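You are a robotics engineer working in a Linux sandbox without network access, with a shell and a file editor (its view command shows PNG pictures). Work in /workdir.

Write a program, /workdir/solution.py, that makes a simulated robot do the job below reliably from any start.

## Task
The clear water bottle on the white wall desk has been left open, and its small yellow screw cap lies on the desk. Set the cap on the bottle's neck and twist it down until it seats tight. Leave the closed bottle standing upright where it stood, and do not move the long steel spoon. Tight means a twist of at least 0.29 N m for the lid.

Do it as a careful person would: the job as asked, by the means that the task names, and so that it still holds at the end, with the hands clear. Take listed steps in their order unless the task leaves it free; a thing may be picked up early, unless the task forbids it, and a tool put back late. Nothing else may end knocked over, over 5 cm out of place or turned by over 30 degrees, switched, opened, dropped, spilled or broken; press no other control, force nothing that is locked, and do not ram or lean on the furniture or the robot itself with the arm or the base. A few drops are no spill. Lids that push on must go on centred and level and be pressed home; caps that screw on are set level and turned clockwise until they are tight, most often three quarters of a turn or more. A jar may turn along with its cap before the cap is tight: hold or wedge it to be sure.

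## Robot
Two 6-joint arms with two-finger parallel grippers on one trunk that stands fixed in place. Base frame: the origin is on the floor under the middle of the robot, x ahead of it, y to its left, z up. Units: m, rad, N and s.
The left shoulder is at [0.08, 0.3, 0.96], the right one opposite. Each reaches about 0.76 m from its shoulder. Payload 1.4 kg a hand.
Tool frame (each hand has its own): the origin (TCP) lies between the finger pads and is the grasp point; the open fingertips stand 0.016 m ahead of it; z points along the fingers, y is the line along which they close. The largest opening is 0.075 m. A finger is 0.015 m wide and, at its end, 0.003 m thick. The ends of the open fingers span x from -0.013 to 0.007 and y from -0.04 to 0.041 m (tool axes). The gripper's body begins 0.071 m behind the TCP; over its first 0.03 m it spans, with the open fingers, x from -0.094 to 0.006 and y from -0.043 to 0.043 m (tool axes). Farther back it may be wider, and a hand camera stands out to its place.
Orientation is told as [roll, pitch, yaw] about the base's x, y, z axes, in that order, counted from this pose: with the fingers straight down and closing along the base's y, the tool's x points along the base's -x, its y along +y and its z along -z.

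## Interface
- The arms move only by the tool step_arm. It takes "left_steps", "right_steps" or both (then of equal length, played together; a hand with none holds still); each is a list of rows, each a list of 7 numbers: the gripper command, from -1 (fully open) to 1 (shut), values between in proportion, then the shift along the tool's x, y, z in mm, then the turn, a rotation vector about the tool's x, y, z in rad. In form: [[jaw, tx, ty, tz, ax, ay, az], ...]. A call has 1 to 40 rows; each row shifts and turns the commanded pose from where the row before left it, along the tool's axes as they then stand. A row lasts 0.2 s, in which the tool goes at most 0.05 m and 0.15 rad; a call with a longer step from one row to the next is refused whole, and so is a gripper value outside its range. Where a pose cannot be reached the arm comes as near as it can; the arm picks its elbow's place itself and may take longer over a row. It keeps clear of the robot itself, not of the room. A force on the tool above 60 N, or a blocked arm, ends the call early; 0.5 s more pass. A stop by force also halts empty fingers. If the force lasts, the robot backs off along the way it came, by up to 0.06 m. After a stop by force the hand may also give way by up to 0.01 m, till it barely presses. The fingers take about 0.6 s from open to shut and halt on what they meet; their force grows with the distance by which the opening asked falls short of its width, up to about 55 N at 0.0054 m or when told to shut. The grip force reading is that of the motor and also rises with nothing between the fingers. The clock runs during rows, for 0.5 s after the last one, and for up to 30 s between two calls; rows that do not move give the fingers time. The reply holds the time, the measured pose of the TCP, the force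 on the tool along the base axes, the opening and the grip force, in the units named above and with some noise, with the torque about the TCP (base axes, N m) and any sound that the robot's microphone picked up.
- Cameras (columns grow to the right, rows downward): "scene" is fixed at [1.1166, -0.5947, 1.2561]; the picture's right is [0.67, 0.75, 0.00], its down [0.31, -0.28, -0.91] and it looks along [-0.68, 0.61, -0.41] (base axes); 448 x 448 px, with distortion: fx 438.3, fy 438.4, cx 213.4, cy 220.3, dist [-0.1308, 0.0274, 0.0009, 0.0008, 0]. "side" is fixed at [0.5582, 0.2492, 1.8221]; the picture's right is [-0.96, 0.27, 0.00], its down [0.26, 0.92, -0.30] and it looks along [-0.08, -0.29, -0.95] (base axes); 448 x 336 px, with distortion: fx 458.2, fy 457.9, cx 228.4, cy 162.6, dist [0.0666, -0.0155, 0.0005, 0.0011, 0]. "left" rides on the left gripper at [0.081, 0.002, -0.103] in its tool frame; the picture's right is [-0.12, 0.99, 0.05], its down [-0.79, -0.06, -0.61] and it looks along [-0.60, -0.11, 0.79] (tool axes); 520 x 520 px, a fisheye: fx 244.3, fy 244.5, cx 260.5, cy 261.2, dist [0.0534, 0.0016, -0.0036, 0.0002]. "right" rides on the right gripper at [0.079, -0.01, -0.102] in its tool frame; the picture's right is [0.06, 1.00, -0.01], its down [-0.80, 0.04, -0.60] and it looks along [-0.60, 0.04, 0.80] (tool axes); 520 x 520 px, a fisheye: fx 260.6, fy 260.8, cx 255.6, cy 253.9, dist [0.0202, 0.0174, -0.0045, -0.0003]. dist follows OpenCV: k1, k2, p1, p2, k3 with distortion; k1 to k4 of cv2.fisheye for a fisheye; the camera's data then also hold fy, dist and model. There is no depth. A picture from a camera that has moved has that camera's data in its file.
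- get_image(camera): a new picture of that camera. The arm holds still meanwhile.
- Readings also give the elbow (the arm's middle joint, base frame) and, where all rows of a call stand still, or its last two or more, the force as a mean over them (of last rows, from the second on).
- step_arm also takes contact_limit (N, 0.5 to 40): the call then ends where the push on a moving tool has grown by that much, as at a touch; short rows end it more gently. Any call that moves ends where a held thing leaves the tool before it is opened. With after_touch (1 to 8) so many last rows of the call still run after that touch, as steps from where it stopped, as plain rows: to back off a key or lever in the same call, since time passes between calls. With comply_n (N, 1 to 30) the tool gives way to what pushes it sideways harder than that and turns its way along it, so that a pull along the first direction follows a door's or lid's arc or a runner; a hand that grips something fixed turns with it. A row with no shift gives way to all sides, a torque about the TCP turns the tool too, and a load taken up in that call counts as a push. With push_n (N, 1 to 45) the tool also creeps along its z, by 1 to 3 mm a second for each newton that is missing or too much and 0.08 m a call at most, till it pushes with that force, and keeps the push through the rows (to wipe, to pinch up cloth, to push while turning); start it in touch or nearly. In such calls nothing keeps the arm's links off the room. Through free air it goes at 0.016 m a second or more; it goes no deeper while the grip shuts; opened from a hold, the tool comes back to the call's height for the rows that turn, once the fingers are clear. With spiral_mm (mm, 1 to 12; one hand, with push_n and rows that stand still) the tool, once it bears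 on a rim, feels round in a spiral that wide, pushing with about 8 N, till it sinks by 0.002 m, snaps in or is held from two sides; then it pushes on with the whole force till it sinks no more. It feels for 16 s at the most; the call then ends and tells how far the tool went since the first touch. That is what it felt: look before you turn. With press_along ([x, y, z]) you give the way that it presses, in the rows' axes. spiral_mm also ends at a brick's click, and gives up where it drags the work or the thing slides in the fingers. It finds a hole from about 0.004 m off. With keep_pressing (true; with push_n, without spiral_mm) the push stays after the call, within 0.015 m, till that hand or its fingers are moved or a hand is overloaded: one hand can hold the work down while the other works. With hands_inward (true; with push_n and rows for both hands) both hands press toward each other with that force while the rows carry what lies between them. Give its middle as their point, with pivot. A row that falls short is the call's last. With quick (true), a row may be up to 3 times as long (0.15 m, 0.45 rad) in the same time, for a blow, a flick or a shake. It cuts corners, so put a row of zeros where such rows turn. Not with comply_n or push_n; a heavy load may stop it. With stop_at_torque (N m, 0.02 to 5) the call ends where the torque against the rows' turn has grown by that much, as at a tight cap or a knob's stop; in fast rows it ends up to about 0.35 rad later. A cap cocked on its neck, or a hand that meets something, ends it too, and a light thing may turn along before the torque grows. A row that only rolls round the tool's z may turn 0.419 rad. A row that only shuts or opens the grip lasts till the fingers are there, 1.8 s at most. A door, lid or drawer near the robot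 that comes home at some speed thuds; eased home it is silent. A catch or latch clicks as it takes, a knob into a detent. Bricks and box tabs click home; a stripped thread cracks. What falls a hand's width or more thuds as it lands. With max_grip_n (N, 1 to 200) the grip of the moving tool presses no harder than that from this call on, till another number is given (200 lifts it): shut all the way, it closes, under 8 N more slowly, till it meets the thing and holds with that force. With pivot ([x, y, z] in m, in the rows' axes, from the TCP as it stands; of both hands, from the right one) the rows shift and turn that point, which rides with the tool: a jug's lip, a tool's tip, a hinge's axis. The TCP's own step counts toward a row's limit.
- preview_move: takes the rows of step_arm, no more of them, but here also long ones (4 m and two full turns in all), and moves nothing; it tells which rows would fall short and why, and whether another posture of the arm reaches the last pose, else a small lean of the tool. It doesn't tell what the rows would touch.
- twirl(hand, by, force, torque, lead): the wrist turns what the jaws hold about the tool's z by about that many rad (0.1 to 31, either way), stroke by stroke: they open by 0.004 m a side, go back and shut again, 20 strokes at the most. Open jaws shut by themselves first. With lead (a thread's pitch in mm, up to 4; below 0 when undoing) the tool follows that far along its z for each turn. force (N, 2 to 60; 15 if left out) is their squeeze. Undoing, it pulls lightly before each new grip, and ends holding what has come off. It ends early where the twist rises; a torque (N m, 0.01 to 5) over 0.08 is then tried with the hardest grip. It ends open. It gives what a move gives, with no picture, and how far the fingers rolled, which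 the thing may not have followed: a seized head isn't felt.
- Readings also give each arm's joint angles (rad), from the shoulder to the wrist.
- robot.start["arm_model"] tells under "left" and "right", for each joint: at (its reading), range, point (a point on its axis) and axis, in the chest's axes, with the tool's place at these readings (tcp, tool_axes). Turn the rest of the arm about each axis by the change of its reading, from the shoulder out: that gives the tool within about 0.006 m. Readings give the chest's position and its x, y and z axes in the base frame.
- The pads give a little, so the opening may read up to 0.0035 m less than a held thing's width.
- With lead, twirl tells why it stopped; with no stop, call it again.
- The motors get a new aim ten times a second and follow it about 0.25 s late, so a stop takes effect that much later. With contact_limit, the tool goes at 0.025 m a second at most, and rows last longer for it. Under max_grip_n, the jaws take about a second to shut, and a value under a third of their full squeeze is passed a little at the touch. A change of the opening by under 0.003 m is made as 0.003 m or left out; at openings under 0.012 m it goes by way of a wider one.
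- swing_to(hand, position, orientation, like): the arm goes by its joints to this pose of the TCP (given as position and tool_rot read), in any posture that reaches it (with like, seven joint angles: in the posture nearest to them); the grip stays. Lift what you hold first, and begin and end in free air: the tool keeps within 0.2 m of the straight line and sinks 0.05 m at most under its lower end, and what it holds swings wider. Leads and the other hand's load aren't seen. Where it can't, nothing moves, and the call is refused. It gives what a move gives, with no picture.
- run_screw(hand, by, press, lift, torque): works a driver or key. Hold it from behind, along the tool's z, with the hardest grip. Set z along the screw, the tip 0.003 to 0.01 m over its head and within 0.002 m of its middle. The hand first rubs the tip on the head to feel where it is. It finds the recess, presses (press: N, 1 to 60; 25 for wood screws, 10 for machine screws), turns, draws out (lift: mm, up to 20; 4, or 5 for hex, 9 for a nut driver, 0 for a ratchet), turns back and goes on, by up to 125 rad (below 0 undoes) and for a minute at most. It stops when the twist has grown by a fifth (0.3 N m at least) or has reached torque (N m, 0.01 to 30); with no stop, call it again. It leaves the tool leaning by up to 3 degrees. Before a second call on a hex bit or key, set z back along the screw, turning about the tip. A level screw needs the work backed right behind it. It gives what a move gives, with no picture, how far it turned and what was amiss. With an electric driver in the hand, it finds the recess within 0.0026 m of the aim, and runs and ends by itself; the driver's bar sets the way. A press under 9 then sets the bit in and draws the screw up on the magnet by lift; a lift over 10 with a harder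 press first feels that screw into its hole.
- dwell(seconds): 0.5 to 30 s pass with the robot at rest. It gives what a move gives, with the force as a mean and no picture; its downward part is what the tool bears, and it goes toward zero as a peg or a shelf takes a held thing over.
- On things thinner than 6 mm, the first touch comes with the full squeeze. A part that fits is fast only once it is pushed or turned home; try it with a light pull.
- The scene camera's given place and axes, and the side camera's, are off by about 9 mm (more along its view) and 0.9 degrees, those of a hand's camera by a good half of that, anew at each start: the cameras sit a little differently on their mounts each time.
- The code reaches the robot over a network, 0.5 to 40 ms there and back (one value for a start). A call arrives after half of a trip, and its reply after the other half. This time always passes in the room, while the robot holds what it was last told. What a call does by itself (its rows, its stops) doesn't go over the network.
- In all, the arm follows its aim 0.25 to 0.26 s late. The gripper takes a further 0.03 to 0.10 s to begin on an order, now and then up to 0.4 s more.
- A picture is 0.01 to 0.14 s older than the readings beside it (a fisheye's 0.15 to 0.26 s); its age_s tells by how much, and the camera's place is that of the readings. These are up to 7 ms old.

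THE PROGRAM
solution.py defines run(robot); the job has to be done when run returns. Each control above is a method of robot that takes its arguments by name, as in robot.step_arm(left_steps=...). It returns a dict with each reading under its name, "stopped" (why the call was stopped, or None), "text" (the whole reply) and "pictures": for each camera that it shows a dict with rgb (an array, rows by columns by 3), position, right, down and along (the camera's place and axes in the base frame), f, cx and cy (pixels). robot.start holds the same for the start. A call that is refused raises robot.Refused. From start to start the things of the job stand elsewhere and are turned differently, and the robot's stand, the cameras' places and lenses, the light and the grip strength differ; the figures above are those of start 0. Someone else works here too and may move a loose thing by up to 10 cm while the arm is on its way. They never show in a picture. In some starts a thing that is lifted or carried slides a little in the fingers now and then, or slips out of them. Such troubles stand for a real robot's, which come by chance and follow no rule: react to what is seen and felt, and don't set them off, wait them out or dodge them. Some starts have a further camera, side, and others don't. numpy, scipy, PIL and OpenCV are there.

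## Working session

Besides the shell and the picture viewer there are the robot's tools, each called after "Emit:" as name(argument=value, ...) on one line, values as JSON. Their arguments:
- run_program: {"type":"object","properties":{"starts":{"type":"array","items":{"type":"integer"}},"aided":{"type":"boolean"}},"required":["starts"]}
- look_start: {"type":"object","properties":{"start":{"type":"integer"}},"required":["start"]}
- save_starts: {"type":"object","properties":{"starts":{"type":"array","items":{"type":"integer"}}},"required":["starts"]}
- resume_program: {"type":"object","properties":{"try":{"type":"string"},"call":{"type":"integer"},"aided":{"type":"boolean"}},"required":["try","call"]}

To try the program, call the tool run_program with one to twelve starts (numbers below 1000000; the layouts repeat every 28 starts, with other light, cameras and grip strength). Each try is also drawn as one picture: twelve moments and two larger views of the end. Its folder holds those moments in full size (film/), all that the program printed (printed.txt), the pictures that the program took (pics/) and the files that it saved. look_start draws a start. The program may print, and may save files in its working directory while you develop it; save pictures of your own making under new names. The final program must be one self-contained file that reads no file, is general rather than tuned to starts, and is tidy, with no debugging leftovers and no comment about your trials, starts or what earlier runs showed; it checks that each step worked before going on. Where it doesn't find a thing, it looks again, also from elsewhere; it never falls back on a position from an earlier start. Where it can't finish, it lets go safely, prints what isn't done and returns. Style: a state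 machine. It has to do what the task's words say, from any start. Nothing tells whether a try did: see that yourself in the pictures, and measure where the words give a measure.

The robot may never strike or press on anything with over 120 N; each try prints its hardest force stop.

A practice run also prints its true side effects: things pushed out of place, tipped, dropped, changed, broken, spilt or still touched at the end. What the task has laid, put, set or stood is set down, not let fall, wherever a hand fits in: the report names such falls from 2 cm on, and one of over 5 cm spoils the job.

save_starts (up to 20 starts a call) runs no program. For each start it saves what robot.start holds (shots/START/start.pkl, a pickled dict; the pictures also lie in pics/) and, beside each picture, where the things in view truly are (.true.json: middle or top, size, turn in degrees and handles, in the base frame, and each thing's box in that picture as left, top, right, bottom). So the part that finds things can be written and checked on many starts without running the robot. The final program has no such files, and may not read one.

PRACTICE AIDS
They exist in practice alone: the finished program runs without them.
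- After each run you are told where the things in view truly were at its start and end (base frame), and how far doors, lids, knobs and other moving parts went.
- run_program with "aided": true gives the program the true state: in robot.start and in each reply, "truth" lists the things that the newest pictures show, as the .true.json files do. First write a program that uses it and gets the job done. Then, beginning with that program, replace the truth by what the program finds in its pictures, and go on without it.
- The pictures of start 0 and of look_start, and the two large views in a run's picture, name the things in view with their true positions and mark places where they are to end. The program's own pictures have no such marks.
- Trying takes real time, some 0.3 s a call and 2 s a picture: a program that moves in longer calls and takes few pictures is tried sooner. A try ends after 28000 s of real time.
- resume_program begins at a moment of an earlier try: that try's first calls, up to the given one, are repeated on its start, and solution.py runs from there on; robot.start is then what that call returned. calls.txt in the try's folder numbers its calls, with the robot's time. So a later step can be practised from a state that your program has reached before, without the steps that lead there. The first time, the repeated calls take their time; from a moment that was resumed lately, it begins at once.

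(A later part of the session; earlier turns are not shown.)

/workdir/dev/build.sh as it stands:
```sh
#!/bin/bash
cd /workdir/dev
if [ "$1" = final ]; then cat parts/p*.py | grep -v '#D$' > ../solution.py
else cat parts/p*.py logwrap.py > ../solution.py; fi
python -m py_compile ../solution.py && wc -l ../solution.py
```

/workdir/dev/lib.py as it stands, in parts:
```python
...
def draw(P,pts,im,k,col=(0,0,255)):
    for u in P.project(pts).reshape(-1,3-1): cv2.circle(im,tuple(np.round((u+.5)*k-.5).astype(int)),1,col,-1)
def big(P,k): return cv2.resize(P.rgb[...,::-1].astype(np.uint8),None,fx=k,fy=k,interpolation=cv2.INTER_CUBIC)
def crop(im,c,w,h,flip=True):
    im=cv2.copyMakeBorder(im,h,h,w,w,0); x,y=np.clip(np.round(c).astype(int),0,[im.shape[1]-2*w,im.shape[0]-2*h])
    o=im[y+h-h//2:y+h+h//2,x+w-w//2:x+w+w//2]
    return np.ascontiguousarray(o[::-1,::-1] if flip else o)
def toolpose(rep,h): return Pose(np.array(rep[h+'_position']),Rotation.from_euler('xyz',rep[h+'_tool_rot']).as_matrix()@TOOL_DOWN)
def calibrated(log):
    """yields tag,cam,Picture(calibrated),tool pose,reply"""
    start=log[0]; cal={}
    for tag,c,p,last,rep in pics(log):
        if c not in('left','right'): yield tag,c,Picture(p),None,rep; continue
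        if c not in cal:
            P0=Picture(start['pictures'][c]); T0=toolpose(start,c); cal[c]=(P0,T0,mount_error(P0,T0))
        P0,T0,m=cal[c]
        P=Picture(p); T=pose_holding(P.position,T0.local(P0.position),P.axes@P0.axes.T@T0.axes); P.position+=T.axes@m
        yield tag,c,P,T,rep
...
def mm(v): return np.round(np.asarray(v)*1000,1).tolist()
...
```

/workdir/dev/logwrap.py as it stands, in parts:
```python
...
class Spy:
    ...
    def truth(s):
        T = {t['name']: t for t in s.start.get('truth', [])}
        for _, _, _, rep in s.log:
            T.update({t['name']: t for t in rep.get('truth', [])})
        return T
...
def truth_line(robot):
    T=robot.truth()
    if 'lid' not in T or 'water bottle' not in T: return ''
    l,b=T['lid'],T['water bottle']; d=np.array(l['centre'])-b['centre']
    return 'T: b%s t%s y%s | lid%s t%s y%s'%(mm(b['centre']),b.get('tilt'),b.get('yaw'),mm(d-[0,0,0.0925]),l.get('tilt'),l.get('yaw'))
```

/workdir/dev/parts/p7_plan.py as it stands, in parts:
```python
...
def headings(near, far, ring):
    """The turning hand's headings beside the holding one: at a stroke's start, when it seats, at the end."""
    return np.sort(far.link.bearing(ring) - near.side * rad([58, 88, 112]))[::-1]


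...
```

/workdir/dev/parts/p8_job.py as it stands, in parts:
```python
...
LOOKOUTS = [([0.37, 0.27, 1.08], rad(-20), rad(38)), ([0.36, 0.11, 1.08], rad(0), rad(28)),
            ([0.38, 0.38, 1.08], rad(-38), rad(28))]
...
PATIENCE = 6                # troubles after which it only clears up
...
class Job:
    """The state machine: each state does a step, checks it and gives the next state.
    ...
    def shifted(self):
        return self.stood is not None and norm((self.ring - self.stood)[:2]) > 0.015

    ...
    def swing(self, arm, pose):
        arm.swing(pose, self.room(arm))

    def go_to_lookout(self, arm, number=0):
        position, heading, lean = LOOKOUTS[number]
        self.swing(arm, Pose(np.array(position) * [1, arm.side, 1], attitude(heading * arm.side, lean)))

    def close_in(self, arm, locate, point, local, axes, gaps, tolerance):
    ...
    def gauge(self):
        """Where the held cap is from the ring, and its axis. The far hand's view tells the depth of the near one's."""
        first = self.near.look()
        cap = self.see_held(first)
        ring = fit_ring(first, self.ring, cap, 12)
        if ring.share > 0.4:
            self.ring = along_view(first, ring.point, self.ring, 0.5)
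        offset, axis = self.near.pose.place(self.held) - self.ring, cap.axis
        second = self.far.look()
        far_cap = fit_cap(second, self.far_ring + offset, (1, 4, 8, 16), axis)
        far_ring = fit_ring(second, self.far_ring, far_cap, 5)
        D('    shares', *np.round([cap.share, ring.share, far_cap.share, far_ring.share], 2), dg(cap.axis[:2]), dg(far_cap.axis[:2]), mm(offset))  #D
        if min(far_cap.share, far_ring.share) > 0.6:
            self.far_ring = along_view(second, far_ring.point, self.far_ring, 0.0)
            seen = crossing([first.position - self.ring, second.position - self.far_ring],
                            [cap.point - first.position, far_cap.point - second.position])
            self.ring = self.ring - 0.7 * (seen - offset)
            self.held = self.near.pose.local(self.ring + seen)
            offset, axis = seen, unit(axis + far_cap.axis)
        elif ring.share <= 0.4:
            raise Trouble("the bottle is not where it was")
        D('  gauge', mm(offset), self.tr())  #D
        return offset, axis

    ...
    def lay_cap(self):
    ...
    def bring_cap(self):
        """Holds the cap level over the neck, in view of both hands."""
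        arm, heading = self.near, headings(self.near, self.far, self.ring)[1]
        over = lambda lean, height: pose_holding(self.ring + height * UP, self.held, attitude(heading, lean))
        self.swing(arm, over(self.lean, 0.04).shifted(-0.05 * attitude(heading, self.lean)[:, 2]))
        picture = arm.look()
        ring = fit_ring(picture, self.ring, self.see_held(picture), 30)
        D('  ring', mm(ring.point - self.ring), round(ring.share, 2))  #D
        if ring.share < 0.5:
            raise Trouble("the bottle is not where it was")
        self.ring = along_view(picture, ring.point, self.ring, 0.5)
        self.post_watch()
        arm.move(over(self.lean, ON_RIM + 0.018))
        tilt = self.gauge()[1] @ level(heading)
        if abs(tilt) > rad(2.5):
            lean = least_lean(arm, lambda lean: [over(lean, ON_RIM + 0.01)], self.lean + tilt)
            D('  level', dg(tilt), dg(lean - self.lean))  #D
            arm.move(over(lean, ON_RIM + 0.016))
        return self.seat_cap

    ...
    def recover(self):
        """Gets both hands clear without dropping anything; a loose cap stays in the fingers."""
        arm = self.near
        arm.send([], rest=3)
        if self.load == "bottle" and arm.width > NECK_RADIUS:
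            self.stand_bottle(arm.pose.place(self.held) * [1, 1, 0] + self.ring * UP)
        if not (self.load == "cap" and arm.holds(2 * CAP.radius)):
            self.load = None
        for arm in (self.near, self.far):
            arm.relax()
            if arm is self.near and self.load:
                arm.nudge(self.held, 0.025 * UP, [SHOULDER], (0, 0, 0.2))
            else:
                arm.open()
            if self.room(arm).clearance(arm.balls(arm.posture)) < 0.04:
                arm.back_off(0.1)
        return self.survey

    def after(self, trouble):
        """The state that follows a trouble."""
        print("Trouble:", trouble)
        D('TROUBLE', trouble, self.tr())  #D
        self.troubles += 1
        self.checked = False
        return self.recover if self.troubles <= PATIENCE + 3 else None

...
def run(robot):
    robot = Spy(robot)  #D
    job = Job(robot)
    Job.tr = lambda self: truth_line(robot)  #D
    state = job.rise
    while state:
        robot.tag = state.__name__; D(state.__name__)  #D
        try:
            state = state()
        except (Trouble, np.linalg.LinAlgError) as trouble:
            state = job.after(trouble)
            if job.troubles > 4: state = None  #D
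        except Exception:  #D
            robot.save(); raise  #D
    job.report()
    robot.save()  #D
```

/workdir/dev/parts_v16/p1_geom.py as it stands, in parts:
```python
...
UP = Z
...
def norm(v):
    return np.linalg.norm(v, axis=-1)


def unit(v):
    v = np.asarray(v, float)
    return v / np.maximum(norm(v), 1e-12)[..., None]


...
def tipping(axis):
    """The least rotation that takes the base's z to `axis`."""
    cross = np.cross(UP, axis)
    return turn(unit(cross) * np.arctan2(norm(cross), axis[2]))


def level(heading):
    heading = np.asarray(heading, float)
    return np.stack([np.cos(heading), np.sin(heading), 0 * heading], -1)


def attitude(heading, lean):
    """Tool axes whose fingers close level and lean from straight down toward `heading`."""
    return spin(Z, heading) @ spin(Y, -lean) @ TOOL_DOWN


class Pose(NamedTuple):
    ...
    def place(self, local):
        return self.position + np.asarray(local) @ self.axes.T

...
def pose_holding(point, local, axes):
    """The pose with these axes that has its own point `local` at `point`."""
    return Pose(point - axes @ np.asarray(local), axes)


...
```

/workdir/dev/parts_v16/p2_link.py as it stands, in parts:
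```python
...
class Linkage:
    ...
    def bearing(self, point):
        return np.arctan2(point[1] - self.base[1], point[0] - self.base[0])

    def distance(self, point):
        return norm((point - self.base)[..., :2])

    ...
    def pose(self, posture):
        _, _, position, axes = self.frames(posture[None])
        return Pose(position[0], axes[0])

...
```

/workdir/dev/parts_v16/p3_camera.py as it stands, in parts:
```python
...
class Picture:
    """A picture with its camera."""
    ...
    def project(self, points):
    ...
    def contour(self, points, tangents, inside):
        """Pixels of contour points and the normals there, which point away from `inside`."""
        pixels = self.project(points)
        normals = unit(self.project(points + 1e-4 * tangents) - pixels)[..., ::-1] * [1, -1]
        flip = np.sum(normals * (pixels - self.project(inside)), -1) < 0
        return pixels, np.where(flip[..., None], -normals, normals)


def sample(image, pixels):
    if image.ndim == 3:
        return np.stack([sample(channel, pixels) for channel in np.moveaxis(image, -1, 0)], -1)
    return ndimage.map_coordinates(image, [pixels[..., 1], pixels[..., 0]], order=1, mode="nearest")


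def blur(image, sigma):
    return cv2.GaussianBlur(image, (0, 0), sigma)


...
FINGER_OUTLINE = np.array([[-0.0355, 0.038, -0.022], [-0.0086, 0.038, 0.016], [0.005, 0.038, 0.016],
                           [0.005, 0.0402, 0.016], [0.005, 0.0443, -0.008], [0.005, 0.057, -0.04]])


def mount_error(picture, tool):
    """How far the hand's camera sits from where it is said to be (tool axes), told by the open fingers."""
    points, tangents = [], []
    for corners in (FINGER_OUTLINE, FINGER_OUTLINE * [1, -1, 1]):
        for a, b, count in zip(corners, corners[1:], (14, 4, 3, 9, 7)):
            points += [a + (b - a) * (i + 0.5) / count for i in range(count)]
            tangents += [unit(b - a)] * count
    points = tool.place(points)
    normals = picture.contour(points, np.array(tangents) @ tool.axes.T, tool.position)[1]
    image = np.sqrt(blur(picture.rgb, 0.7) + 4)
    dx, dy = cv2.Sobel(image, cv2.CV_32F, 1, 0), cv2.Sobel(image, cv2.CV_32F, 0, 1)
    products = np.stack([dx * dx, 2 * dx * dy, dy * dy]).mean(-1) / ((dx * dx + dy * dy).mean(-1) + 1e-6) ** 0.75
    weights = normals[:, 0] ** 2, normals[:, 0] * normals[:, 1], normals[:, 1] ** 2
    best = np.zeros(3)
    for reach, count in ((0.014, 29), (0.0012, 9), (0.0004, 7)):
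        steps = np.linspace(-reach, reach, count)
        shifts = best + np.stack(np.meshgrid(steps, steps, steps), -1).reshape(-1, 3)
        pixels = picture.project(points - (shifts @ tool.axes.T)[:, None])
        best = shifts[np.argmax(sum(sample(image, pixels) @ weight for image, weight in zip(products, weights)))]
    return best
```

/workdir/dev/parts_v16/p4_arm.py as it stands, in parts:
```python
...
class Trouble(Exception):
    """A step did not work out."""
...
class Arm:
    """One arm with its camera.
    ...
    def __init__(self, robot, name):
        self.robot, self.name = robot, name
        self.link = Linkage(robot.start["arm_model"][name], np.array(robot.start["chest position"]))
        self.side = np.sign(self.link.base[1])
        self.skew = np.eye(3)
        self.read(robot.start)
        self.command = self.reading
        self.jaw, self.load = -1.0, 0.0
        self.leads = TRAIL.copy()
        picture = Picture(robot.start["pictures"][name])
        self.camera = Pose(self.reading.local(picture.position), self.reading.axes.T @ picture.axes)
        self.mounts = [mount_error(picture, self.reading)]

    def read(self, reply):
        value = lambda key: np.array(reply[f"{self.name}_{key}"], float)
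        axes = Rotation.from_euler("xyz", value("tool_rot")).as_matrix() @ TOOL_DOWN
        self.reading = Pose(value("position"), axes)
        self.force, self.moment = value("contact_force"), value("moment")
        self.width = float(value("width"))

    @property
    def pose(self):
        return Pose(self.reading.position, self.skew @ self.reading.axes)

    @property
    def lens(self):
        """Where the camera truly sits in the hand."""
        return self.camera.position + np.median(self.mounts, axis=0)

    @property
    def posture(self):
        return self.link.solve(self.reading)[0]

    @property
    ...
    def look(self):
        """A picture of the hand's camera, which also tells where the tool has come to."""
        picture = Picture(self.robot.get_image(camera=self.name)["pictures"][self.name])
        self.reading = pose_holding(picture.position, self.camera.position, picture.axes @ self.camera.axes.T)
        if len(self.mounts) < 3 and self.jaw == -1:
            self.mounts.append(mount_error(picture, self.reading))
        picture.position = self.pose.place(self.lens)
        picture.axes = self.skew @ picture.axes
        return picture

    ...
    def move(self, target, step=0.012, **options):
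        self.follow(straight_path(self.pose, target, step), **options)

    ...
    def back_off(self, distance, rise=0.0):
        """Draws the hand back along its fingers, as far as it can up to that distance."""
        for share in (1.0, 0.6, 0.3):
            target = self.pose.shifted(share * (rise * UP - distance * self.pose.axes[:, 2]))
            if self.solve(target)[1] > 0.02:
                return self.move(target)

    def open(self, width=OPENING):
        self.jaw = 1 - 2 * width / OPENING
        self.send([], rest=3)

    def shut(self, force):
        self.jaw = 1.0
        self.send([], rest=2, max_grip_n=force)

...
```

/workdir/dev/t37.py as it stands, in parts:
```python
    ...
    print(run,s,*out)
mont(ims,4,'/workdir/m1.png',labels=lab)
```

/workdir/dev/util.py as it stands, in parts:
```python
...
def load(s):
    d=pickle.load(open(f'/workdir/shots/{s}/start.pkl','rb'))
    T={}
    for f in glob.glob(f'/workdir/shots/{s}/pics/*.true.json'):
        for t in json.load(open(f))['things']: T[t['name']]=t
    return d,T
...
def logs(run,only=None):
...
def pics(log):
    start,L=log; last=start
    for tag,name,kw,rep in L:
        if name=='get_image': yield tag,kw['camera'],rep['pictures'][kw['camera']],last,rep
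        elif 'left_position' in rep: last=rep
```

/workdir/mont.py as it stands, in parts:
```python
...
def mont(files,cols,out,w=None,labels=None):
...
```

Emit:
save_starts(starts=[200,311,422,533,644,755,866,977,10088,21199,32210,43321,154432,265543,376654,487765,598876,709987,811098,922109])

```text
shots/200: start.pkl, pics/000_scene.true.json, pics/000_right.true.json, pics/000_left.true.json, pics/000_side.true.json
shots/311: start.pkl, pics/000_scene.true.json, pics/000_right.true.json, pics/000_left.true.json, pics/000_side.true.json
shots/422: start.pkl, pics/000_scene.true.json, pics/000_right.true.json, pics/000_left.true.json, pics/000_side.true.json
shots/533: start.pkl, pics/000_scene.true.json, pics/000_right.true.json, pics/000_left.true.json, pics/000_side.true.json
shots/644: start.pkl, pics/000_scene.true.json, pics/000_right.true.json, pics/000_left.true.json, pics/000_side.true.json
shots/755: start.pkl, pics/000_scene.true.json, pics/000_right.true.json, pics/000_left.true.json, pics/000_side.true.json
shots/866: start.pkl, pics/000_scene.true.json, pics/000_right.true.json, pics/000_left.true.json, pics/000_side.true.json
shots/977: start.pkl, pics/000_scene.true.json, pics/000_right.true.json, pics/000_left.true.json, pics/000_side.true.json
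shots/10088: start.pkl, pics/000_scene.true.json, pics/000_right.true.json, pics/000_left.true.json, pics/000_side.true.json
shots/21199: start.pkl, pics/000_scene.true.json, pics/000_right.true.json, pics/000_left.true.json, pics/000_side.true.json
shots/32210: start.pkl, pics/000_scene.true.json, pics/000_right.true.json, pics/000_left.true.json, pics/000_side.true.json
shots/43321: start.pkl, pics/000_scene.true.json, pics/000_right.true.json, pics/000_left.true.json, pics/000_side.true.json
shots/154432: start.pkl, pics/000_scene.true.json, pics/000_right.true.json, pics/000_left.true.json, pics/000_side.true.json
shots/265543: start.pkl, pics/000_scene.true.json, pics/000_right.true.json, pics/000_left.true.json, pics/000_side.true.json
shots/376654: start.pkl, pics/000_scene.true.json, pics/000_right.true.json, pics/000_left.true.json, pics/000_side.true.json
shots/487765: start.pkl, pics/000_scene.true.json, pics/000_right.true.json, pics/000_left.true.json, pics/000_side.true.json
shots/598876: start.pkl, pics/000_scene.true.json, pics/000_right.true.json, pics/000_left.true.json, pics/000_side.true.json
shots/709987: start.pkl, pics/000_scene.true.json, pics/000_right.true.json, pics/000_left.true.json, pics/000_side.true.json
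shots/811098: start.pkl, pics/000_scene.true.json, pics/000_right.true.json, pics/000_left.true.json, pics/000_side.true.json
shots/922109: start.pkl, pics/000_scene.true.json, pics/000_right.true.json, pics/000_left.true.json, pics/000_side.true.json
```

```bash
cd /workdir/dev; cat > t41.py <<'E'
from lib import *
import os
for s in sorted(int(x) for x in os.listdir('/workdir/shots')):
    if s<200: continue
    d,T=load(s); _,T0=load(s%28)
    ms=[mm(mount_error(Picture(d['pictures'][h]),toolpose(d,h))) for h in('left','right')]
    print(s,s%28,list(d['pictures']),T.get('lid',{}).get('tilt'),T.get('lid',{}).get('size'),T['water bottle']['size'],mm(np.array(T['water bottle']['centre'])-T0['water bottle']['centre']),ms)
E
python t41.py
```

```text
200 4 ['scene', 'right', 'left', 'side'] None None [0.064, 0.064, 0.213] [0.0, 0.0, 0.0] [[-2.0, 3.8, 3.2], [-2.4, -4.0, 2.6]]
311 3 ['scene', 'right', 'left', 'side'] 0 [0.032, 0.032, 0.013] [0.064, 0.064, 0.213] [0.0, 0.0, 0.0] [[-5.2, -3.9, 6.7], [-3.0, -0.5, -0.3]]
422 2 ['scene', 'right', 'left', 'side'] 0 [0.032, 0.032, 0.013] [0.064, 0.064, 0.213] [0.0, 0.0, 0.0] [[-5.7, -0.3, 5.9], [2.5, 5.3, 9.5]]
533 1 ['scene', 'right', 'left', 'side'] 0 [0.032, 0.032, 0.013] [0.064, 0.064, 0.213] [0.0, 0.0, 0.0] [[-0.7, 5.4, -0.8], [-0.3, -0.8, -4.2]]
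644 0 ['scene', 'right', 'left', 'side'] 0 [0.032, 0.032, 0.013] [0.064, 0.064, 0.213] [0.0, 0.0, 0.0] [[-3.1, -4.7, 5.0], [-5.1, -1.9, 2.8]]
755 27 ['scene', 'right', 'left', 'side'] 0 [0.032, 0.032, 0.013] [0.064, 0.064, 0.213] [0.0, 0.0, 0.0] [[-4.0, -0.7, -3.4], [1.9, -2.2, -2.0]]
866 26 ['scene', 'right', 'left', 'side'] 0 [0.032, 0.032, 0.013] [0.064, 0.064, 0.213] [0.0, 0.0, 0.0] [[-2.3, 5.3, 4.6], [-8.6, -0.7, 14.2]]
977 25 ['scene', 'right', 'left', 'side'] 0 [0.032, 0.032, 0.013] [0.064, 0.064, 0.213] [0.0, 0.0, 0.0] [[-9.4, 0.9, 7.3], [-12.0, 2.1, 10.8]]
10088 8 ['scene', 'right', 'left', 'side'] 0 [0.032, 0.032, 0.013] [0.064, 0.064, 0.213] [0.0, 0.0, 0.0] [[1.4, -0.6, -2.4], [-0.8, 0.0, 2.4]]
21199 3 ['scene', 'right', 'left', 'side'] 0 [0.032, 0.032, 0.013] [0.064, 0.064, 0.213] [0.0, 0.0, 0.0] [[-1.3, -5.3, -4.7], [-0.4, 0.0, -1.1]]
32210 10 ['scene', 'right', 'left', 'side'] 0 [0.032, 0.032, 0.013] [0.064, 0.064, 0.213] [0.0, 0.0, 0.0] [[-5.0, -1.0, 5.7], [-7.0, 2.6, 5.3]]
43321 5 ['scene', 'right', 'left', 'side'] 0 [0.032, 0.032, 0.013] [0.064, 0.064, 0.213] [0.0, 0.0, 0.0] [[3.3, 2.8, 0.9], [-2.0, 2.3, 3.7]]
154432 12 ['scene', 'right', 'left', 'side'] 0 [0.032, 0.032, 0.013] [0.064, 0.064, 0.213] [0.0, 0.0, 0.0] [[1.6, -1.3, 8.4], [6.0, 3.0, -4.4]]
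265543 19 ['scene', 'right', 'left', 'side'] 0 [0.032, 0.032, 0.013] [0.064, 0.064, 0.213] [0.0, 0.0, 0.0] [[-1.0, 0.3, -4.6], [-0.7, 5.5, -3.4]]
376654 26 ['scene', 'right', 'left', 'side'] 0 [0.032, 0.032, 0.013] [0.064, 0.064, 0.213] [0.0, 0.0, 0.0] [[-2.3, -1.3, -6.0], [-1.1, 2.8, 2.1]]
487765 5 ['scene', 'right', 'left', 'side'] 0 [0.032, 0.032, 0.013] [0.064, 0.064, 0.213] [0.0, 0.0, 0.0] [[-4.9, -2.5, -1.6], [-5.0, -2.5, 6.1]]
598876 12 ['scene', 'right', 'left', 'side'] 0 [0.032, 0.032, 0.013] [0.064, 0.064, 0.213] [0.0, 0.0, 0.0] [[3.5, 7.3, -11.1], [-2.0, -6.3, 2.9]]
709987 19 ['scene', 'right', 'left', 'side'] 0 [0.032, 0.032, 0.013] [0.064, 0.064, 0.213] [0.0, 0.0, 0.0] [[-2.6, -1.2, 6.2], [4.4, 3.9, -5.1]]
811098 22 ['scene', 'right', 'left', 'side'] 0 [0.032, 0.032, 0.013] [0.064, 0.064, 0.213] [0.0, 0.0, 0.0] [[-2.9, 4.5, -2.0], [0.8, 0.8, -4.7]]
922109 13 ['scene', 'right', 'left', 'side'] 0 [0.032, 0.032, 0.013] [0.064, 0.064, 0.213] [0.0, 0.0, 0.0] [[-1.6, 3.1, 0.3], [-5.3, 1.0, 2.9]]
```

```bash
cd /workdir/dev; cat > t42.py <<'E'
from lib import *
import os
old=mount_error
src=open('parts/p3_camera.py').read()
a='''    best = np.zeros(3)
    for reach, count in ((0.014, 29), (0.0012, 9), (0.0004, 7)):
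        steps = np.linspace(-reach, reach, count)
        shifts = best + np.stack(np.meshgrid(steps, steps, steps), -1).reshape(-1, 3)
        pixels = picture.project(points - (shifts @ tool.axes.T)[:, None])
        best = shifts[np.argmax(sum(sample(image, pixels) @ weight for image, weight in zip(products, weights)))]
    return best'''
b='''    best = np.zeros(3)
    for reach, count in ((0.014, 29), (0.0012, 9), (0.0004, 7)):
        steps = np.linspace(-reach, reach, count)
        shifts = best + np.stack(np.meshgrid(steps, steps, 2 * steps), -1).reshape(-1, 3) @ picture.axes.T
        pixels = picture.project(points - shifts[:, None])
        best = shifts[np.argmax(sum(sample(image, pixels) @ weight for image, weight in zip(products, weights)))]
    return best @ tool.axes'''
assert a in src; exec(src.replace(a,b)); open('/tmp/p3.py','w').write(src.replace(a,b))
E=[];ims=[];lab=[]
for s in sorted(int(x) for x in os.listdir('/workdir/shots')):
    d,T=load(s)
    for h in('left','right'):
        P=Picture(d['pictures'][h]); t=toolpose(d,h); m0,m=old(P,t),mount_error(P,t); E.append(t.axes@m@P.axes)
        if norm(m-m0)>0.0012 or norm(m)>0.0135:
            print(s,h,mm(m0),mm(m)); im=big(P,2)
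            for mm_,col in ((m0,(0,0,255)),(m,(0,255,0))):
                Q=Picture(d['pictures'][h]); Q.position+=t.axes@mm_
                for c in (FINGER_OUTLINE,FINGER_OUTLINE*[1,-1,1]):
                    for u,v in zip(c,c[1:]): draw(Q,t.place(np.linspace(u,v,6)),im,2,col)
            ims.append(crop(im,2*P.project(t.place([0,0,-0.015])),640,400)); lab.append(f'{s} {h}')
E=np.array(E)*1000; print(E.mean(0),E.std(0),np.abs(E).max(0))
mont(ims[:9],3,'/workdir/m1.png',labels=lab)
E
python t42.py
```

```text
7 left [6.5, 4.4, -10.8] [6.6, 4.4, -11.2]
24 right [8.3, -6.5, -9.3] [8.3, -6.4, -9.2]
26 left [6.6, 5.9, -10.6] [6.6, 5.9, -10.7]
28 right [3.1, -1.8, -11.6] [10.8, -1.8, -1.4]
31 right [8.8, -0.8, 12.6] [1.3, -0.6, 2.4]
866 right [-8.6, -0.7, 14.2] [-8.6, -0.6, 14.2]
977 right [-12.0, 2.1, 10.8] [-11.9, 2.2, 10.7]
598876 left [3.5, 7.3, -11.1] [3.4, 7.3, -11.0]
[0.275      0.84305556 0.305     ] [3.21814949 2.96906394 6.05671138] [ 8.7         8.26666667 16.33333333]
```

View /workdir/m1.png

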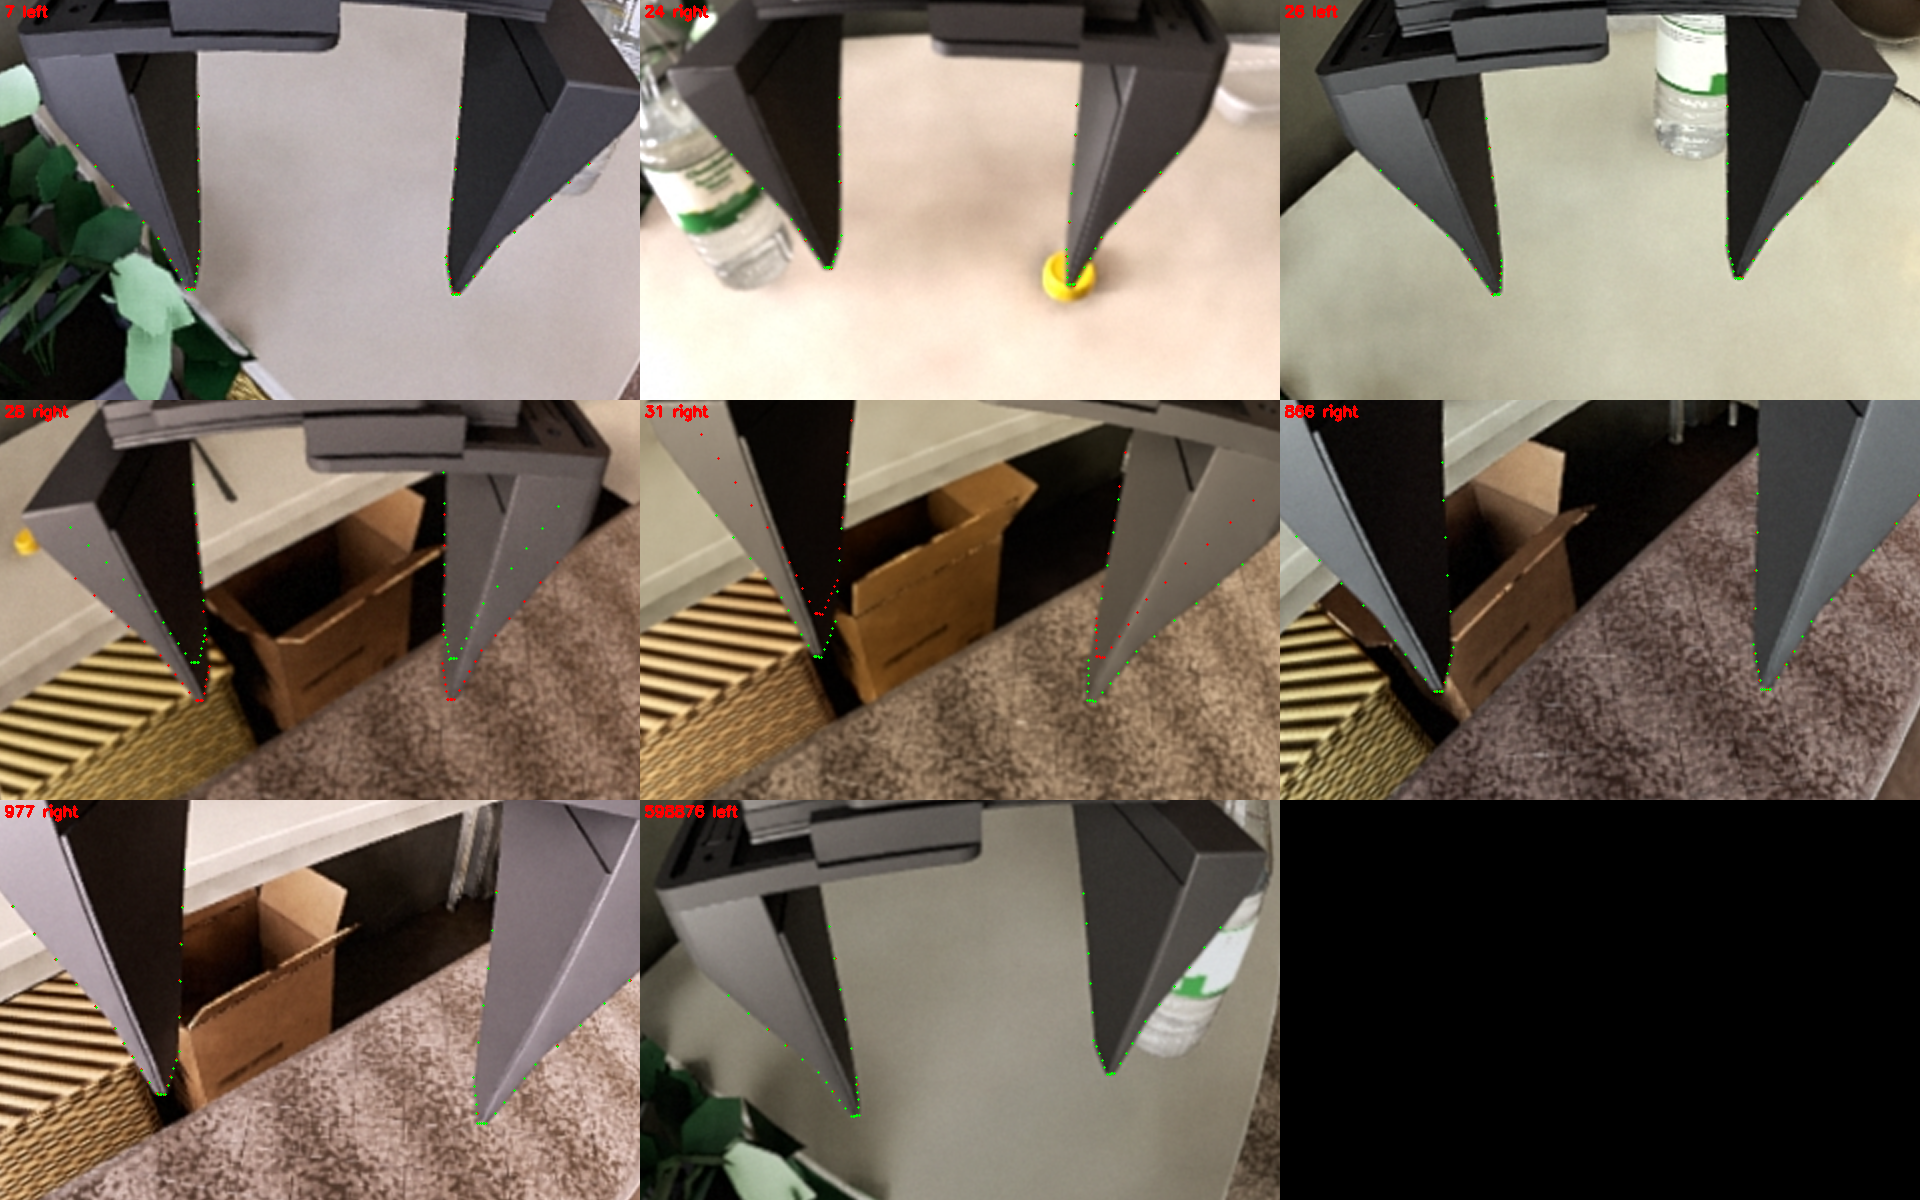

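```bash
cd /workdir/dev; python - <<'E'
s=open('parts/p3_camera.py').read()
a=s.index('def mount_error(')
s=s[:a]+'''def edges_of(picture):
    """The edges in a picture, as products of slopes, so that those of several pictures can be added."""
    image = np.sqrt(blur(picture.rgb, 0.7) + 4)
    dx, dy = cv2.Sobel(image, cv2.CV_32F, 1, 0), cv2.Sobel(image, cv2.CV_32F, 0, 1)
    return np.stack([dx * dx, 2 * dx * dy, dy * dy]).mean(-1) / ((dx * dx + dy * dy).mean(-1) + 1e-6) ** 0.75


def mount_error(picture, tool, edges):
    """How far the hand's camera sits from where it is said to be (tool axes), told by the open fingers' edges."""
    points, tangents = [], []
    for corners in (FINGER_OUTLINE, FINGER_OUTLINE * [1, -1, 1]):
        for a, b, count in zip(corners, corners[1:], (14, 4, 3, 9, 7)):
            points += [a + (b - a) * (i + 0.5) / count for i in range(count)]
            tangents += [unit(b - a)] * count
    points = tool.place(points)
    x, y = picture.contour(points, np.array(tangents) @ tool.axes.T, tool.position)[1].T
    best = np.zeros(3)
    for reach, count in ((4.0, 29), (0.35, 9), (0.12, 7)):
        steps = np.linspace(-reach, reach, count)
        errors = best + np.stack(np.meshgrid(steps, steps, steps), -1).reshape(-1, 3)
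        pixels = picture.project(points - (errors * MOUNT_DOUBT @ picture.axes.T)[:, None])
        scores = sum(sample(image, pixels) @ weight for image, weight in zip(edges, (x * x, x * y, y * y)))
        best = errors[np.argmax(scores * (1 - 0.006 * norm(errors) ** 2))]
    return best * MOUNT_DOUBT @ picture.axes.T @ tool.axes
'''
s=s.replace('''[0.005, 0.057, -0.04]])
''','''[0.005, 0.057, -0.04]])
MOUNT_DOUBT = np.array([0.003, 0.003, 0.006])       # of a hand camera's place, in its own axes
''')
open('parts/p3_camera.py','w').write(s)
def sub(f,a,b):
    s=open('parts/'+f).read(); assert s.count(a)==1,(f,a,s.count(a)); open('parts/'+f,'w').write(s.replace(a,b))
sub('p4_arm.py','''        self.mounts = [mount_error(picture, self.reading)]
''','''        self.lens, self.edges = self.camera.position, []
        self.calibrate(picture)

    def calibrate(self, picture):
        """Finds where the camera truly sits in the hand, from its first few pictures of the open fingers."""
        if len(self.edges) < 4 and self.jaw == -1:
            self.edges.append(edges_of(picture))
            self.lens = self.camera.position + mount_error(picture, self.reading, sum(self.edges))
''')
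sub('p4_arm.py','''    @property
    def lens(self):
        """Where the camera truly sits in the hand."""
        return self.camera.position + np.median(self.mounts, axis=0)

''','')
sub('p4_arm.py','''        if len(self.mounts) < 3 and self.jaw == -1:
            self.mounts.append(mount_error(picture, self.reading))
''','''        self.calibrate(picture)
''')
s=open('lib.py').read().replace('mount_error(P0,T0)','mount_error(P0,T0,edges_of(P0))'); open('lib.py','w').write(s)
E
cat > t43.py <<'E'
from lib import *
import os
new=mount_error; exec(open('parts_v16/p3_camera.py').read()); old=mount_error
for s in sorted(int(x) for x in os.listdir('/workdir/shots')):
    d,T=load(s)
    for h in('left','right'):
        P=Picture(d['pictures'][h]); t=toolpose(d,h); m0,m=old(P,t),new(P,t,edges_of(P))
        if norm(m-m0)>0.0008: print(s,h,mm(m0),mm(m))
for run in (17,):
  for s,l in logs(run).items():
    for h in('left','right'):
        P=Picture(l[0]['pictures'][h]); t=toolpose(l[0],h)
        E=[edges_of(P)]+[edges_of(Picture(p)) for tag,c,p,last,rep in pics(l) if c==h and last[h+'_width']>0.074][:7]
        ref=new(P,t,sum(E))
        print(s,h,mm(ref),'cum',[mm(norm(new(P,t,sum(E[:k]))-ref)) for k in (1,2,3,4)],'single',[mm(norm(new(P,t,e)-ref)) for e in E[1:4]])
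E
python t43.py
```

```text
31 right [8.8, -0.8, 12.6] [1.3, -0.6, 2.2]
70 left [-6.5, -0.7, 2.8] cum [0.0, 0.3, 0.0, 0.0] single [0.6, 0.0, 0.3]
70 right [-5.2, -3.4, 2.8] cum [0.0, 0.0, 0.0, 0.0] single [0.1, 0.0, 0.0]
71 left [-4.7, -5.8, -0.3] cum [0.5, 0.5, 0.0, 0.3] single [0.0, 0.1, 0.5]
71 right [1.6, -4.1, -0.2] cum [0.3, 0.2, 0.2, 0.2] single [0.4, 0.2, 0.0]
72 left [-5.8, -0.7, 1.7] cum [0.1, 0.3, 0.3, 0.0] single [0.4, 0.0, 0.3]
72 right [1.7, 0.5, -9.1] cum [0.8, 0.3, 0.2, 0.2] single [0.4, 0.0, 0.0]
73 left [0.2, 4.5, -0.7] cum [0.5, 0.5, 0.3, 0.0] single [0.7, 0.1, 0.2]
73 right [1.4, -4.2, -0.5] cum [0.5, 0.7, 0.4, 0.2] single [1.8, 0.0, 0.0]
74 left [-5.8, 3.4, 3.0] cum [0.3, 0.3, 0.0, 0.1] single [0.4, 0.7, 0.3]
74 right [-2.7, -1.8, 8.4] cum [1.6, 0.5, 0.3, 0.1] single [1.3, 0.2, 0.0]
75 left [-1.2, -0.1, 3.7] cum [0.3, 0.1, 0.1, 0.0] single [0.1, 0.2, 0.3]
75 right [-2.2, 4.1, -6.7] cum [1.0, 1.0, 0.2, 0.2] single [0.3, 0.1, 0.0]
76 left [5.5, -1.6, -6.6] cum [0.0, 0.0, 0.0, 0.0] single [0.2, 0.1, 0.3]
76 right [2.3, -2.5, 1.7] cum [0.3, 1.0, 0.2, 0.2] single [0.6, 0.0, 0.0]
77 left [-1.9, -1.0, 7.4] cum [0.0, 0.0, 0.0, 0.0] single [0.3, 0.6, 0.1]
77 right [1.3, 0.1, -1.8] cum [1.4, 1.4, 0.4, 0.4] single [0.8, 0.2, 0.2]
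78 left [-5.9, 0.3, 1.8] cum [0.1, 0.1, 0.1, 0.1] single [0.3, 0.4, 0.8]
78 right [-11.6, 1.4, 17.8] cum [0.3, 0.3, 0.0, 0.0] single [0.4, 0.3, 0.3]
81 left [-1.7, -2.7, 5.7] cum [0.3, 0.5, 0.0, 0.0] single [0.5, 0.5, 0.2]
81 right [2.1, -1.9, 8.8] cum [0.7, 1.0, 0.8, 0.3] single [1.3, 0.0, 0.1]
82 left [3.2, 2.2, -4.0] cum [0.3, 0.4, 0.1, 0.0] single [0.7, 0.0, 0.8]
82 right [-4.5, -3.2, -3.7] cum [0.3, 0.2, 0.3, 0.3] single [0.8, 0.8, 0.3]
83 left [-2.6, -0.2, 2.7] cum [0.1, 0.0, 0.1, 0.0] single [1.1, 0.5, 0.4]
83 right [-7.9, 3.2, 0.5] cum [0.4, 0.4, 0.1, 0.1] single [0.6, 0.3, 0.3]
```

```bash
cd /workdir/dev; python - <<'E'
def sub(f,a,b,n=1):
    s=open('parts/'+f).read(); assert s.count(a)==n,(f,a,s.count(a)); open('parts/'+f,'w').write(s.replace(a,b))
sub('p8_job.py','''        """Holds the cap level over the neck, in view of both hands."""
        arm, heading = self.near, headings(self.near, self.far, self.ring)[1]
        over = lambda lean, height: pose_holding(self.ring + height * UP, self.held, attitude(heading, lean))
''','''        """Holds the cap over the neck, in view of both hands, so that it is level once the shoulder lowers it."""
        arm, heading = self.near, headings(self.near, self.far, self.ring)[1]
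        tip = tipping(UP - 0.02 / arm.link.distance(self.ring) * level(arm.link.bearing(self.ring)))
        over = lambda lean, height: pose_holding(self.ring + height * UP, self.held, tip @ attitude(heading, lean))
''')
sub('p8_job.py','tilt = self.gauge()[1] @ level(heading)','tilt = self.gauge()[1] @ tip @ level(heading)')
sub('p8_job.py','unit(axis + far_cap.axis)','unit(2 * axis + far_cap.axis)')
sub('p8_job.py','''        position, heading, lean = LOOKOUTS[number]
        self.swing(arm, Pose(np.array(position) * [1, arm.side, 1], attitude(heading * arm.side, lean)))
''','''        """After each trouble the lookouts lie a little elsewhere."""
        position, heading, lean = LOOKOUTS[number]
        position = position + 0.025 * min(self.troubles, 1) * level(2.4 * self.troubles)
        self.swing(arm, Pose(position * [1, arm.side, 1], attitude(heading * arm.side, lean)))
''')
sub('p8_job.py','''                arm.back_off(0.1)
        return self.survey
''','''                arm.back_off(0.1)
        return self.survey if self.troubles <= PATIENCE + 2 else self.give_up

    def give_up(self):
        if self.load:
            self.lay_cap()
        return self.leave
''')
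sub('p8_job.py','self.troubles <= PATIENCE + 3 else None','self.troubles <= PATIENCE + 5 else None')
sub('p8_job.py','''            if job.troubles > 4: state = None  #D
''','')
sub('p8_job.py','''    Job.tr = lambda self: truth_line(robot)  #D
''','''    Job.tr = lambda self: truth_line(robot)  #D
    inject(job, robot)  #D
''')
s=open('parts/p8_job.py').read()
import re
s=re.sub(r'self\.load\b','self.carrying',s); open('parts/p8_job.py','w').write(s)
E
cat > faults.py <<'E'

FAULTS = {}
def inject(job, robot):
    T = robot.truth()
    faults = FAULTS.get(round(T['water bottle']['yaw']), '') if 'water bottle' in T else ''
    print('faults:', faults) if faults else None
    def once(name, before=None, after=None, nth=1):
        f = getattr(Job, name); n = [0]
        def g(self):
            n[0] += 1
            if before and n[0] == nth: before()
            r = f(self)
            if after and n[0] == nth: after()
            return r
        g.__name__ = name; setattr(Job, name, g)
    def boom(): raise Trouble('injected')
    if 'A' in faults:
        def fa(): job.cap = job.cap + np.array([-0.05, -0.05, 0])
        once('pick_cap', fa)
    if 'B' in faults:
        bo = Arm.back_off; n = [0]
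        def fb(self, *a, **k):
            if job.carrying == 'cap' and n[0] < 2:
                n[0] += 1; self.move(self.pose.shifted(0.016 * n[0] * UP)); self.open(0.04); self.shut(40)
            return bo(self, *a, **k)
        Arm.back_off = fb
    if 'C' in faults:
        def fc(): job.ring = job.ring + np.array([-0.04, -0.06, 0])
        once('bring_cap', fc)
    if 'D' in faults:
        w = workable; n2 = [0]
        def fd(*a):
            if job.carrying and not n2[0]:
                n2[0] = 1; return False
            return w(*a)
        globals()['workable'] = fd
    if 'F' in faults:
        def ff(): job.carrying, job.capped = 'cap', False; boom()
        once('seat_cap', after=ff)
    if 'G' in faults:
        def fg(): globals()['find_bottle'] = lambda p: None; job.troubles = 6; boom()
        once('bring_cap', fg)
    if 'H' in faults: once('hold_bottle', after=boom)
    if 'I' in faults:
        def fi(): job.ring = job.ring + np.array([0.0, 0.07, 0])
        once('shift_bottle', fi)
    if 'J' in faults: once('let_go', boom)
E
sed -i 's/logwrap.py >/logwrap.py faults.py >/' build.sh
sed -i "s/^FAULTS = .*/FAULTS = {108: 'AB', -39: 'CD', 13: 'F', -83: 'G', -26: 'HJ', 7: 'IB'}/" faults.py; ./build.sh
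```

```text
1486 ../solution.py
```

Emit:
run_program(starts=[140,142,151,157,161,156], aided=true)

```text
start 140: the program ran to its end; ended at 493 s after 315 calls; force stops 0; side effects: none; picture: runs/020_start140/film.png
truly, at the start (base frame, m): water bottle middle [0.511, 0.193, 0.843], turned 108.0 degrees; long spoon middle [0.779, -0.141, 0.739], turned 29.0 degrees; lid middle [0.656, 0.016, 0.743], turned -51.0 degrees
truly, at the end (base frame, m): water bottle middle [0.513, 0.191, 0.843], turned 108.0 degrees; long spoon middle [0.779, -0.141, 0.739], turned 29.0 degrees; lid middle [0.513, 0.191, 0.947], turned 24.0 degrees
truly, parts that move: cardboard box left flap turns from -90 (shut) to 60 (open) degrees: 34.9 at the start, 34.9 to 34.9 on the way, 34.9 at the end; hamper lid turns from 0 (shut) to 60 (open) degrees: -0 at the start, -0 to -0 on the way, -0 at the end
faults: AB
Trouble: the cap is not where it was
Trouble: the cap is not in the fingers as it was
Trouble: the cap is not in the fingers as it was
Done: the bottle is closed tight where it stood.

start 142: the program ran to its end; ended at 401 s after 285 calls; force stops 0; side effects: none; picture: runs/020_start142/film.png
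truly, at the start (base frame, m): water bottle middle [0.525, 0.261, 0.841], turned -39.0 degrees; long spoon middle [0.771, -0.002, 0.737], turned 38.0 degrees; lid middle [0.623, 0.132, 0.741], turned -42.0 degrees
truly, at the end (base frame, m): water bottle middle [0.526, 0.26, 0.841], turned -40.0 degrees; long spoon middle [0.771, -0.002, 0.737], turned 38.0 degrees; lid middle [0.526, 0.26, 0.945], turned 25.0 degrees
truly, parts that move: cardboard box left flap turns from -90 (shut) to 60 (open) degrees: 35.6 at the start, 35.6 to 35.6 on the way, 35.6 at the end; hamper lid turns from 0 (shut) to 60 (open) degrees: -0 at the start, -0 to -0 on the way, -0 at the end
faults: CD
Trouble: the bottle is not where it was
Done: the bottle is closed tight where it stood.

start 151: the program ran to its end; ended at 379 s after 286 calls; force stops 0; side effects: none; picture: runs/020_start151/film.png
truly, at the start (base frame, m): water bottle middle [0.462, 0.267, 0.838], turned 13.0 degrees; long spoon middle [0.763, -0.031, 0.734], turned 35.0 degrees; lid middle [0.622, 0.111, 0.738], turned -45.0 degrees
truly, at the end (base frame, m): water bottle middle [0.452, 0.265, 0.838], turned 11.0 degrees; long spoon middle [0.763, -0.031, 0.734], turned 35.0 degrees; lid middle [0.452, 0.265, 0.942], turned 29.0 degrees
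truly, parts that move: cardboard box left flap turns from -90 (shut) to 60 (open) degrees: 13.1 at the start, 13.1 to 13.1 on the way, 13.1 at the end; hamper lid turns from 0 (shut) to 60 (open) degrees: -0 at the start, -0 to -0 on the way, -0 at the end
faults: F
Trouble: injected
Done: the bottle is closed tight where it stood.

start 157: the program ran to its end; ended at 211 s after 80 calls; force stops 0; side effects: none; picture: runs/020_start157/film.png
truly, at the start (base frame, m): water bottle middle [0.478, 0.3, 0.849], turned -83.0 degrees; long spoon middle [0.71, -0.03, 0.745], turned 40.0 degrees; lid middle [0.559, 0.1, 0.749], turned -40.0 degrees
truly, at the end (base frame, m): water bottle middle [0.478, 0.3, 0.849], turned -83.0 degrees; long spoon middle [0.71, -0.03, 0.745], turned 40.0 degrees; lid middle [0.564, 0.096, 0.749], turned -41.0 degrees
truly, parts that move: hamper lid turns from 0 (shut) to 60 (open) degrees: -0 at the start, -0 to -0 on the way, -0 at the end; cardboard box left flap turns from -90 (shut) to 60 (open) degrees: 59.6 at the start, 59.6 to 59.6 on the way, 59.6 at the end
faults: G
Trouble: injected
Trouble: the bottle is not to be seen
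Trouble: the bottle is not to be seen
Not done: the cap is not on the bottle; the cap is not tight; the bottle was not seen standing at the end

start 161: the program ran to its end; ended at 590 s after 264 calls; force stops 0; side effects: none; picture: runs/020_start161/film.png
truly, at the start (base frame, m): water bottle middle [0.404, 0.036, 0.847], turned -26.0 degrees; long spoon middle [0.69, -0.154, 0.742], turned 30.0 degrees; lid middle [0.562, 0.0, 0.747], turned -50.0 degrees
truly, at the end (base frame, m): water bottle middle [0.403, 0.037, 0.847], turned -26.0 degrees; long spoon middle [0.69, -0.154, 0.742], turned 30.0 degrees; lid middle [0.4, 0.1, 0.747], turned -82.0 degrees
truly, parts that move: hamper lid turns from 0 (shut) to 60 (open) degrees: -0 at the start, -0 to -0 on the way, -0 at the end; cardboard box left flap turns from -90 (shut) to 60 (open) degrees: 17.8 at the start, 17.8 to 17.8 on the way, 17.8 at the end
faults: HJ
Trouble: injected
Trouble: the right arm cannot reach [ 0.31 -0.04  0.87]
Trouble: the right arm cannot reach [ 0.31 -0.04  0.87]
Trouble: the bottle is not where it was
Trouble: the bottle is not where it was
Trouble: the bottle is not where it was
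Trouble: the left arm was stopped: stopped in row 6 (left hand): the held thing left the tool; the commanded pose is now the measured one
Not done: the cap is not on the bottle; the cap is not tight

start 156: the program ran to its end; ended at 548 s after 354 calls; force stops 0; side effects: none; picture: runs/020_start156/film.png
truly, at the start (base frame, m): water bottle middle [0.546, 0.188, 0.855], turned 7.0 degrees; long spoon middle [0.74, -0.06, 0.751], turned 34.0 degrees; lid middle [0.601, 0.084, 0.755], turned -46.0 degrees
truly, at the end (base frame, m): water bottle middle [0.551, 0.187, 0.855], turned 3.0 degrees; long spoon middle [0.74, -0.06, 0.751], turned 34.0 degrees; lid middle [0.551, 0.187, 0.959], turned -29.0 degrees
truly, parts that move: cardboard box left flap turns from -90 (shut) to 60 (open) degrees: 50.9 at the start, 50.9 to 50.9 on the way, 50.9 at the end; hamper lid turns from 0 (shut) to 60 (open) degrees: -0 at the start, -0 to -0 on the way, -0 at the end
faults: IB
Trouble: the bottle is not where it was
Trouble: the cap is not in the fingers as it was
Trouble: the cap is not in the fingers as it was
Done: the bottle is closed tight where it stood.
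```

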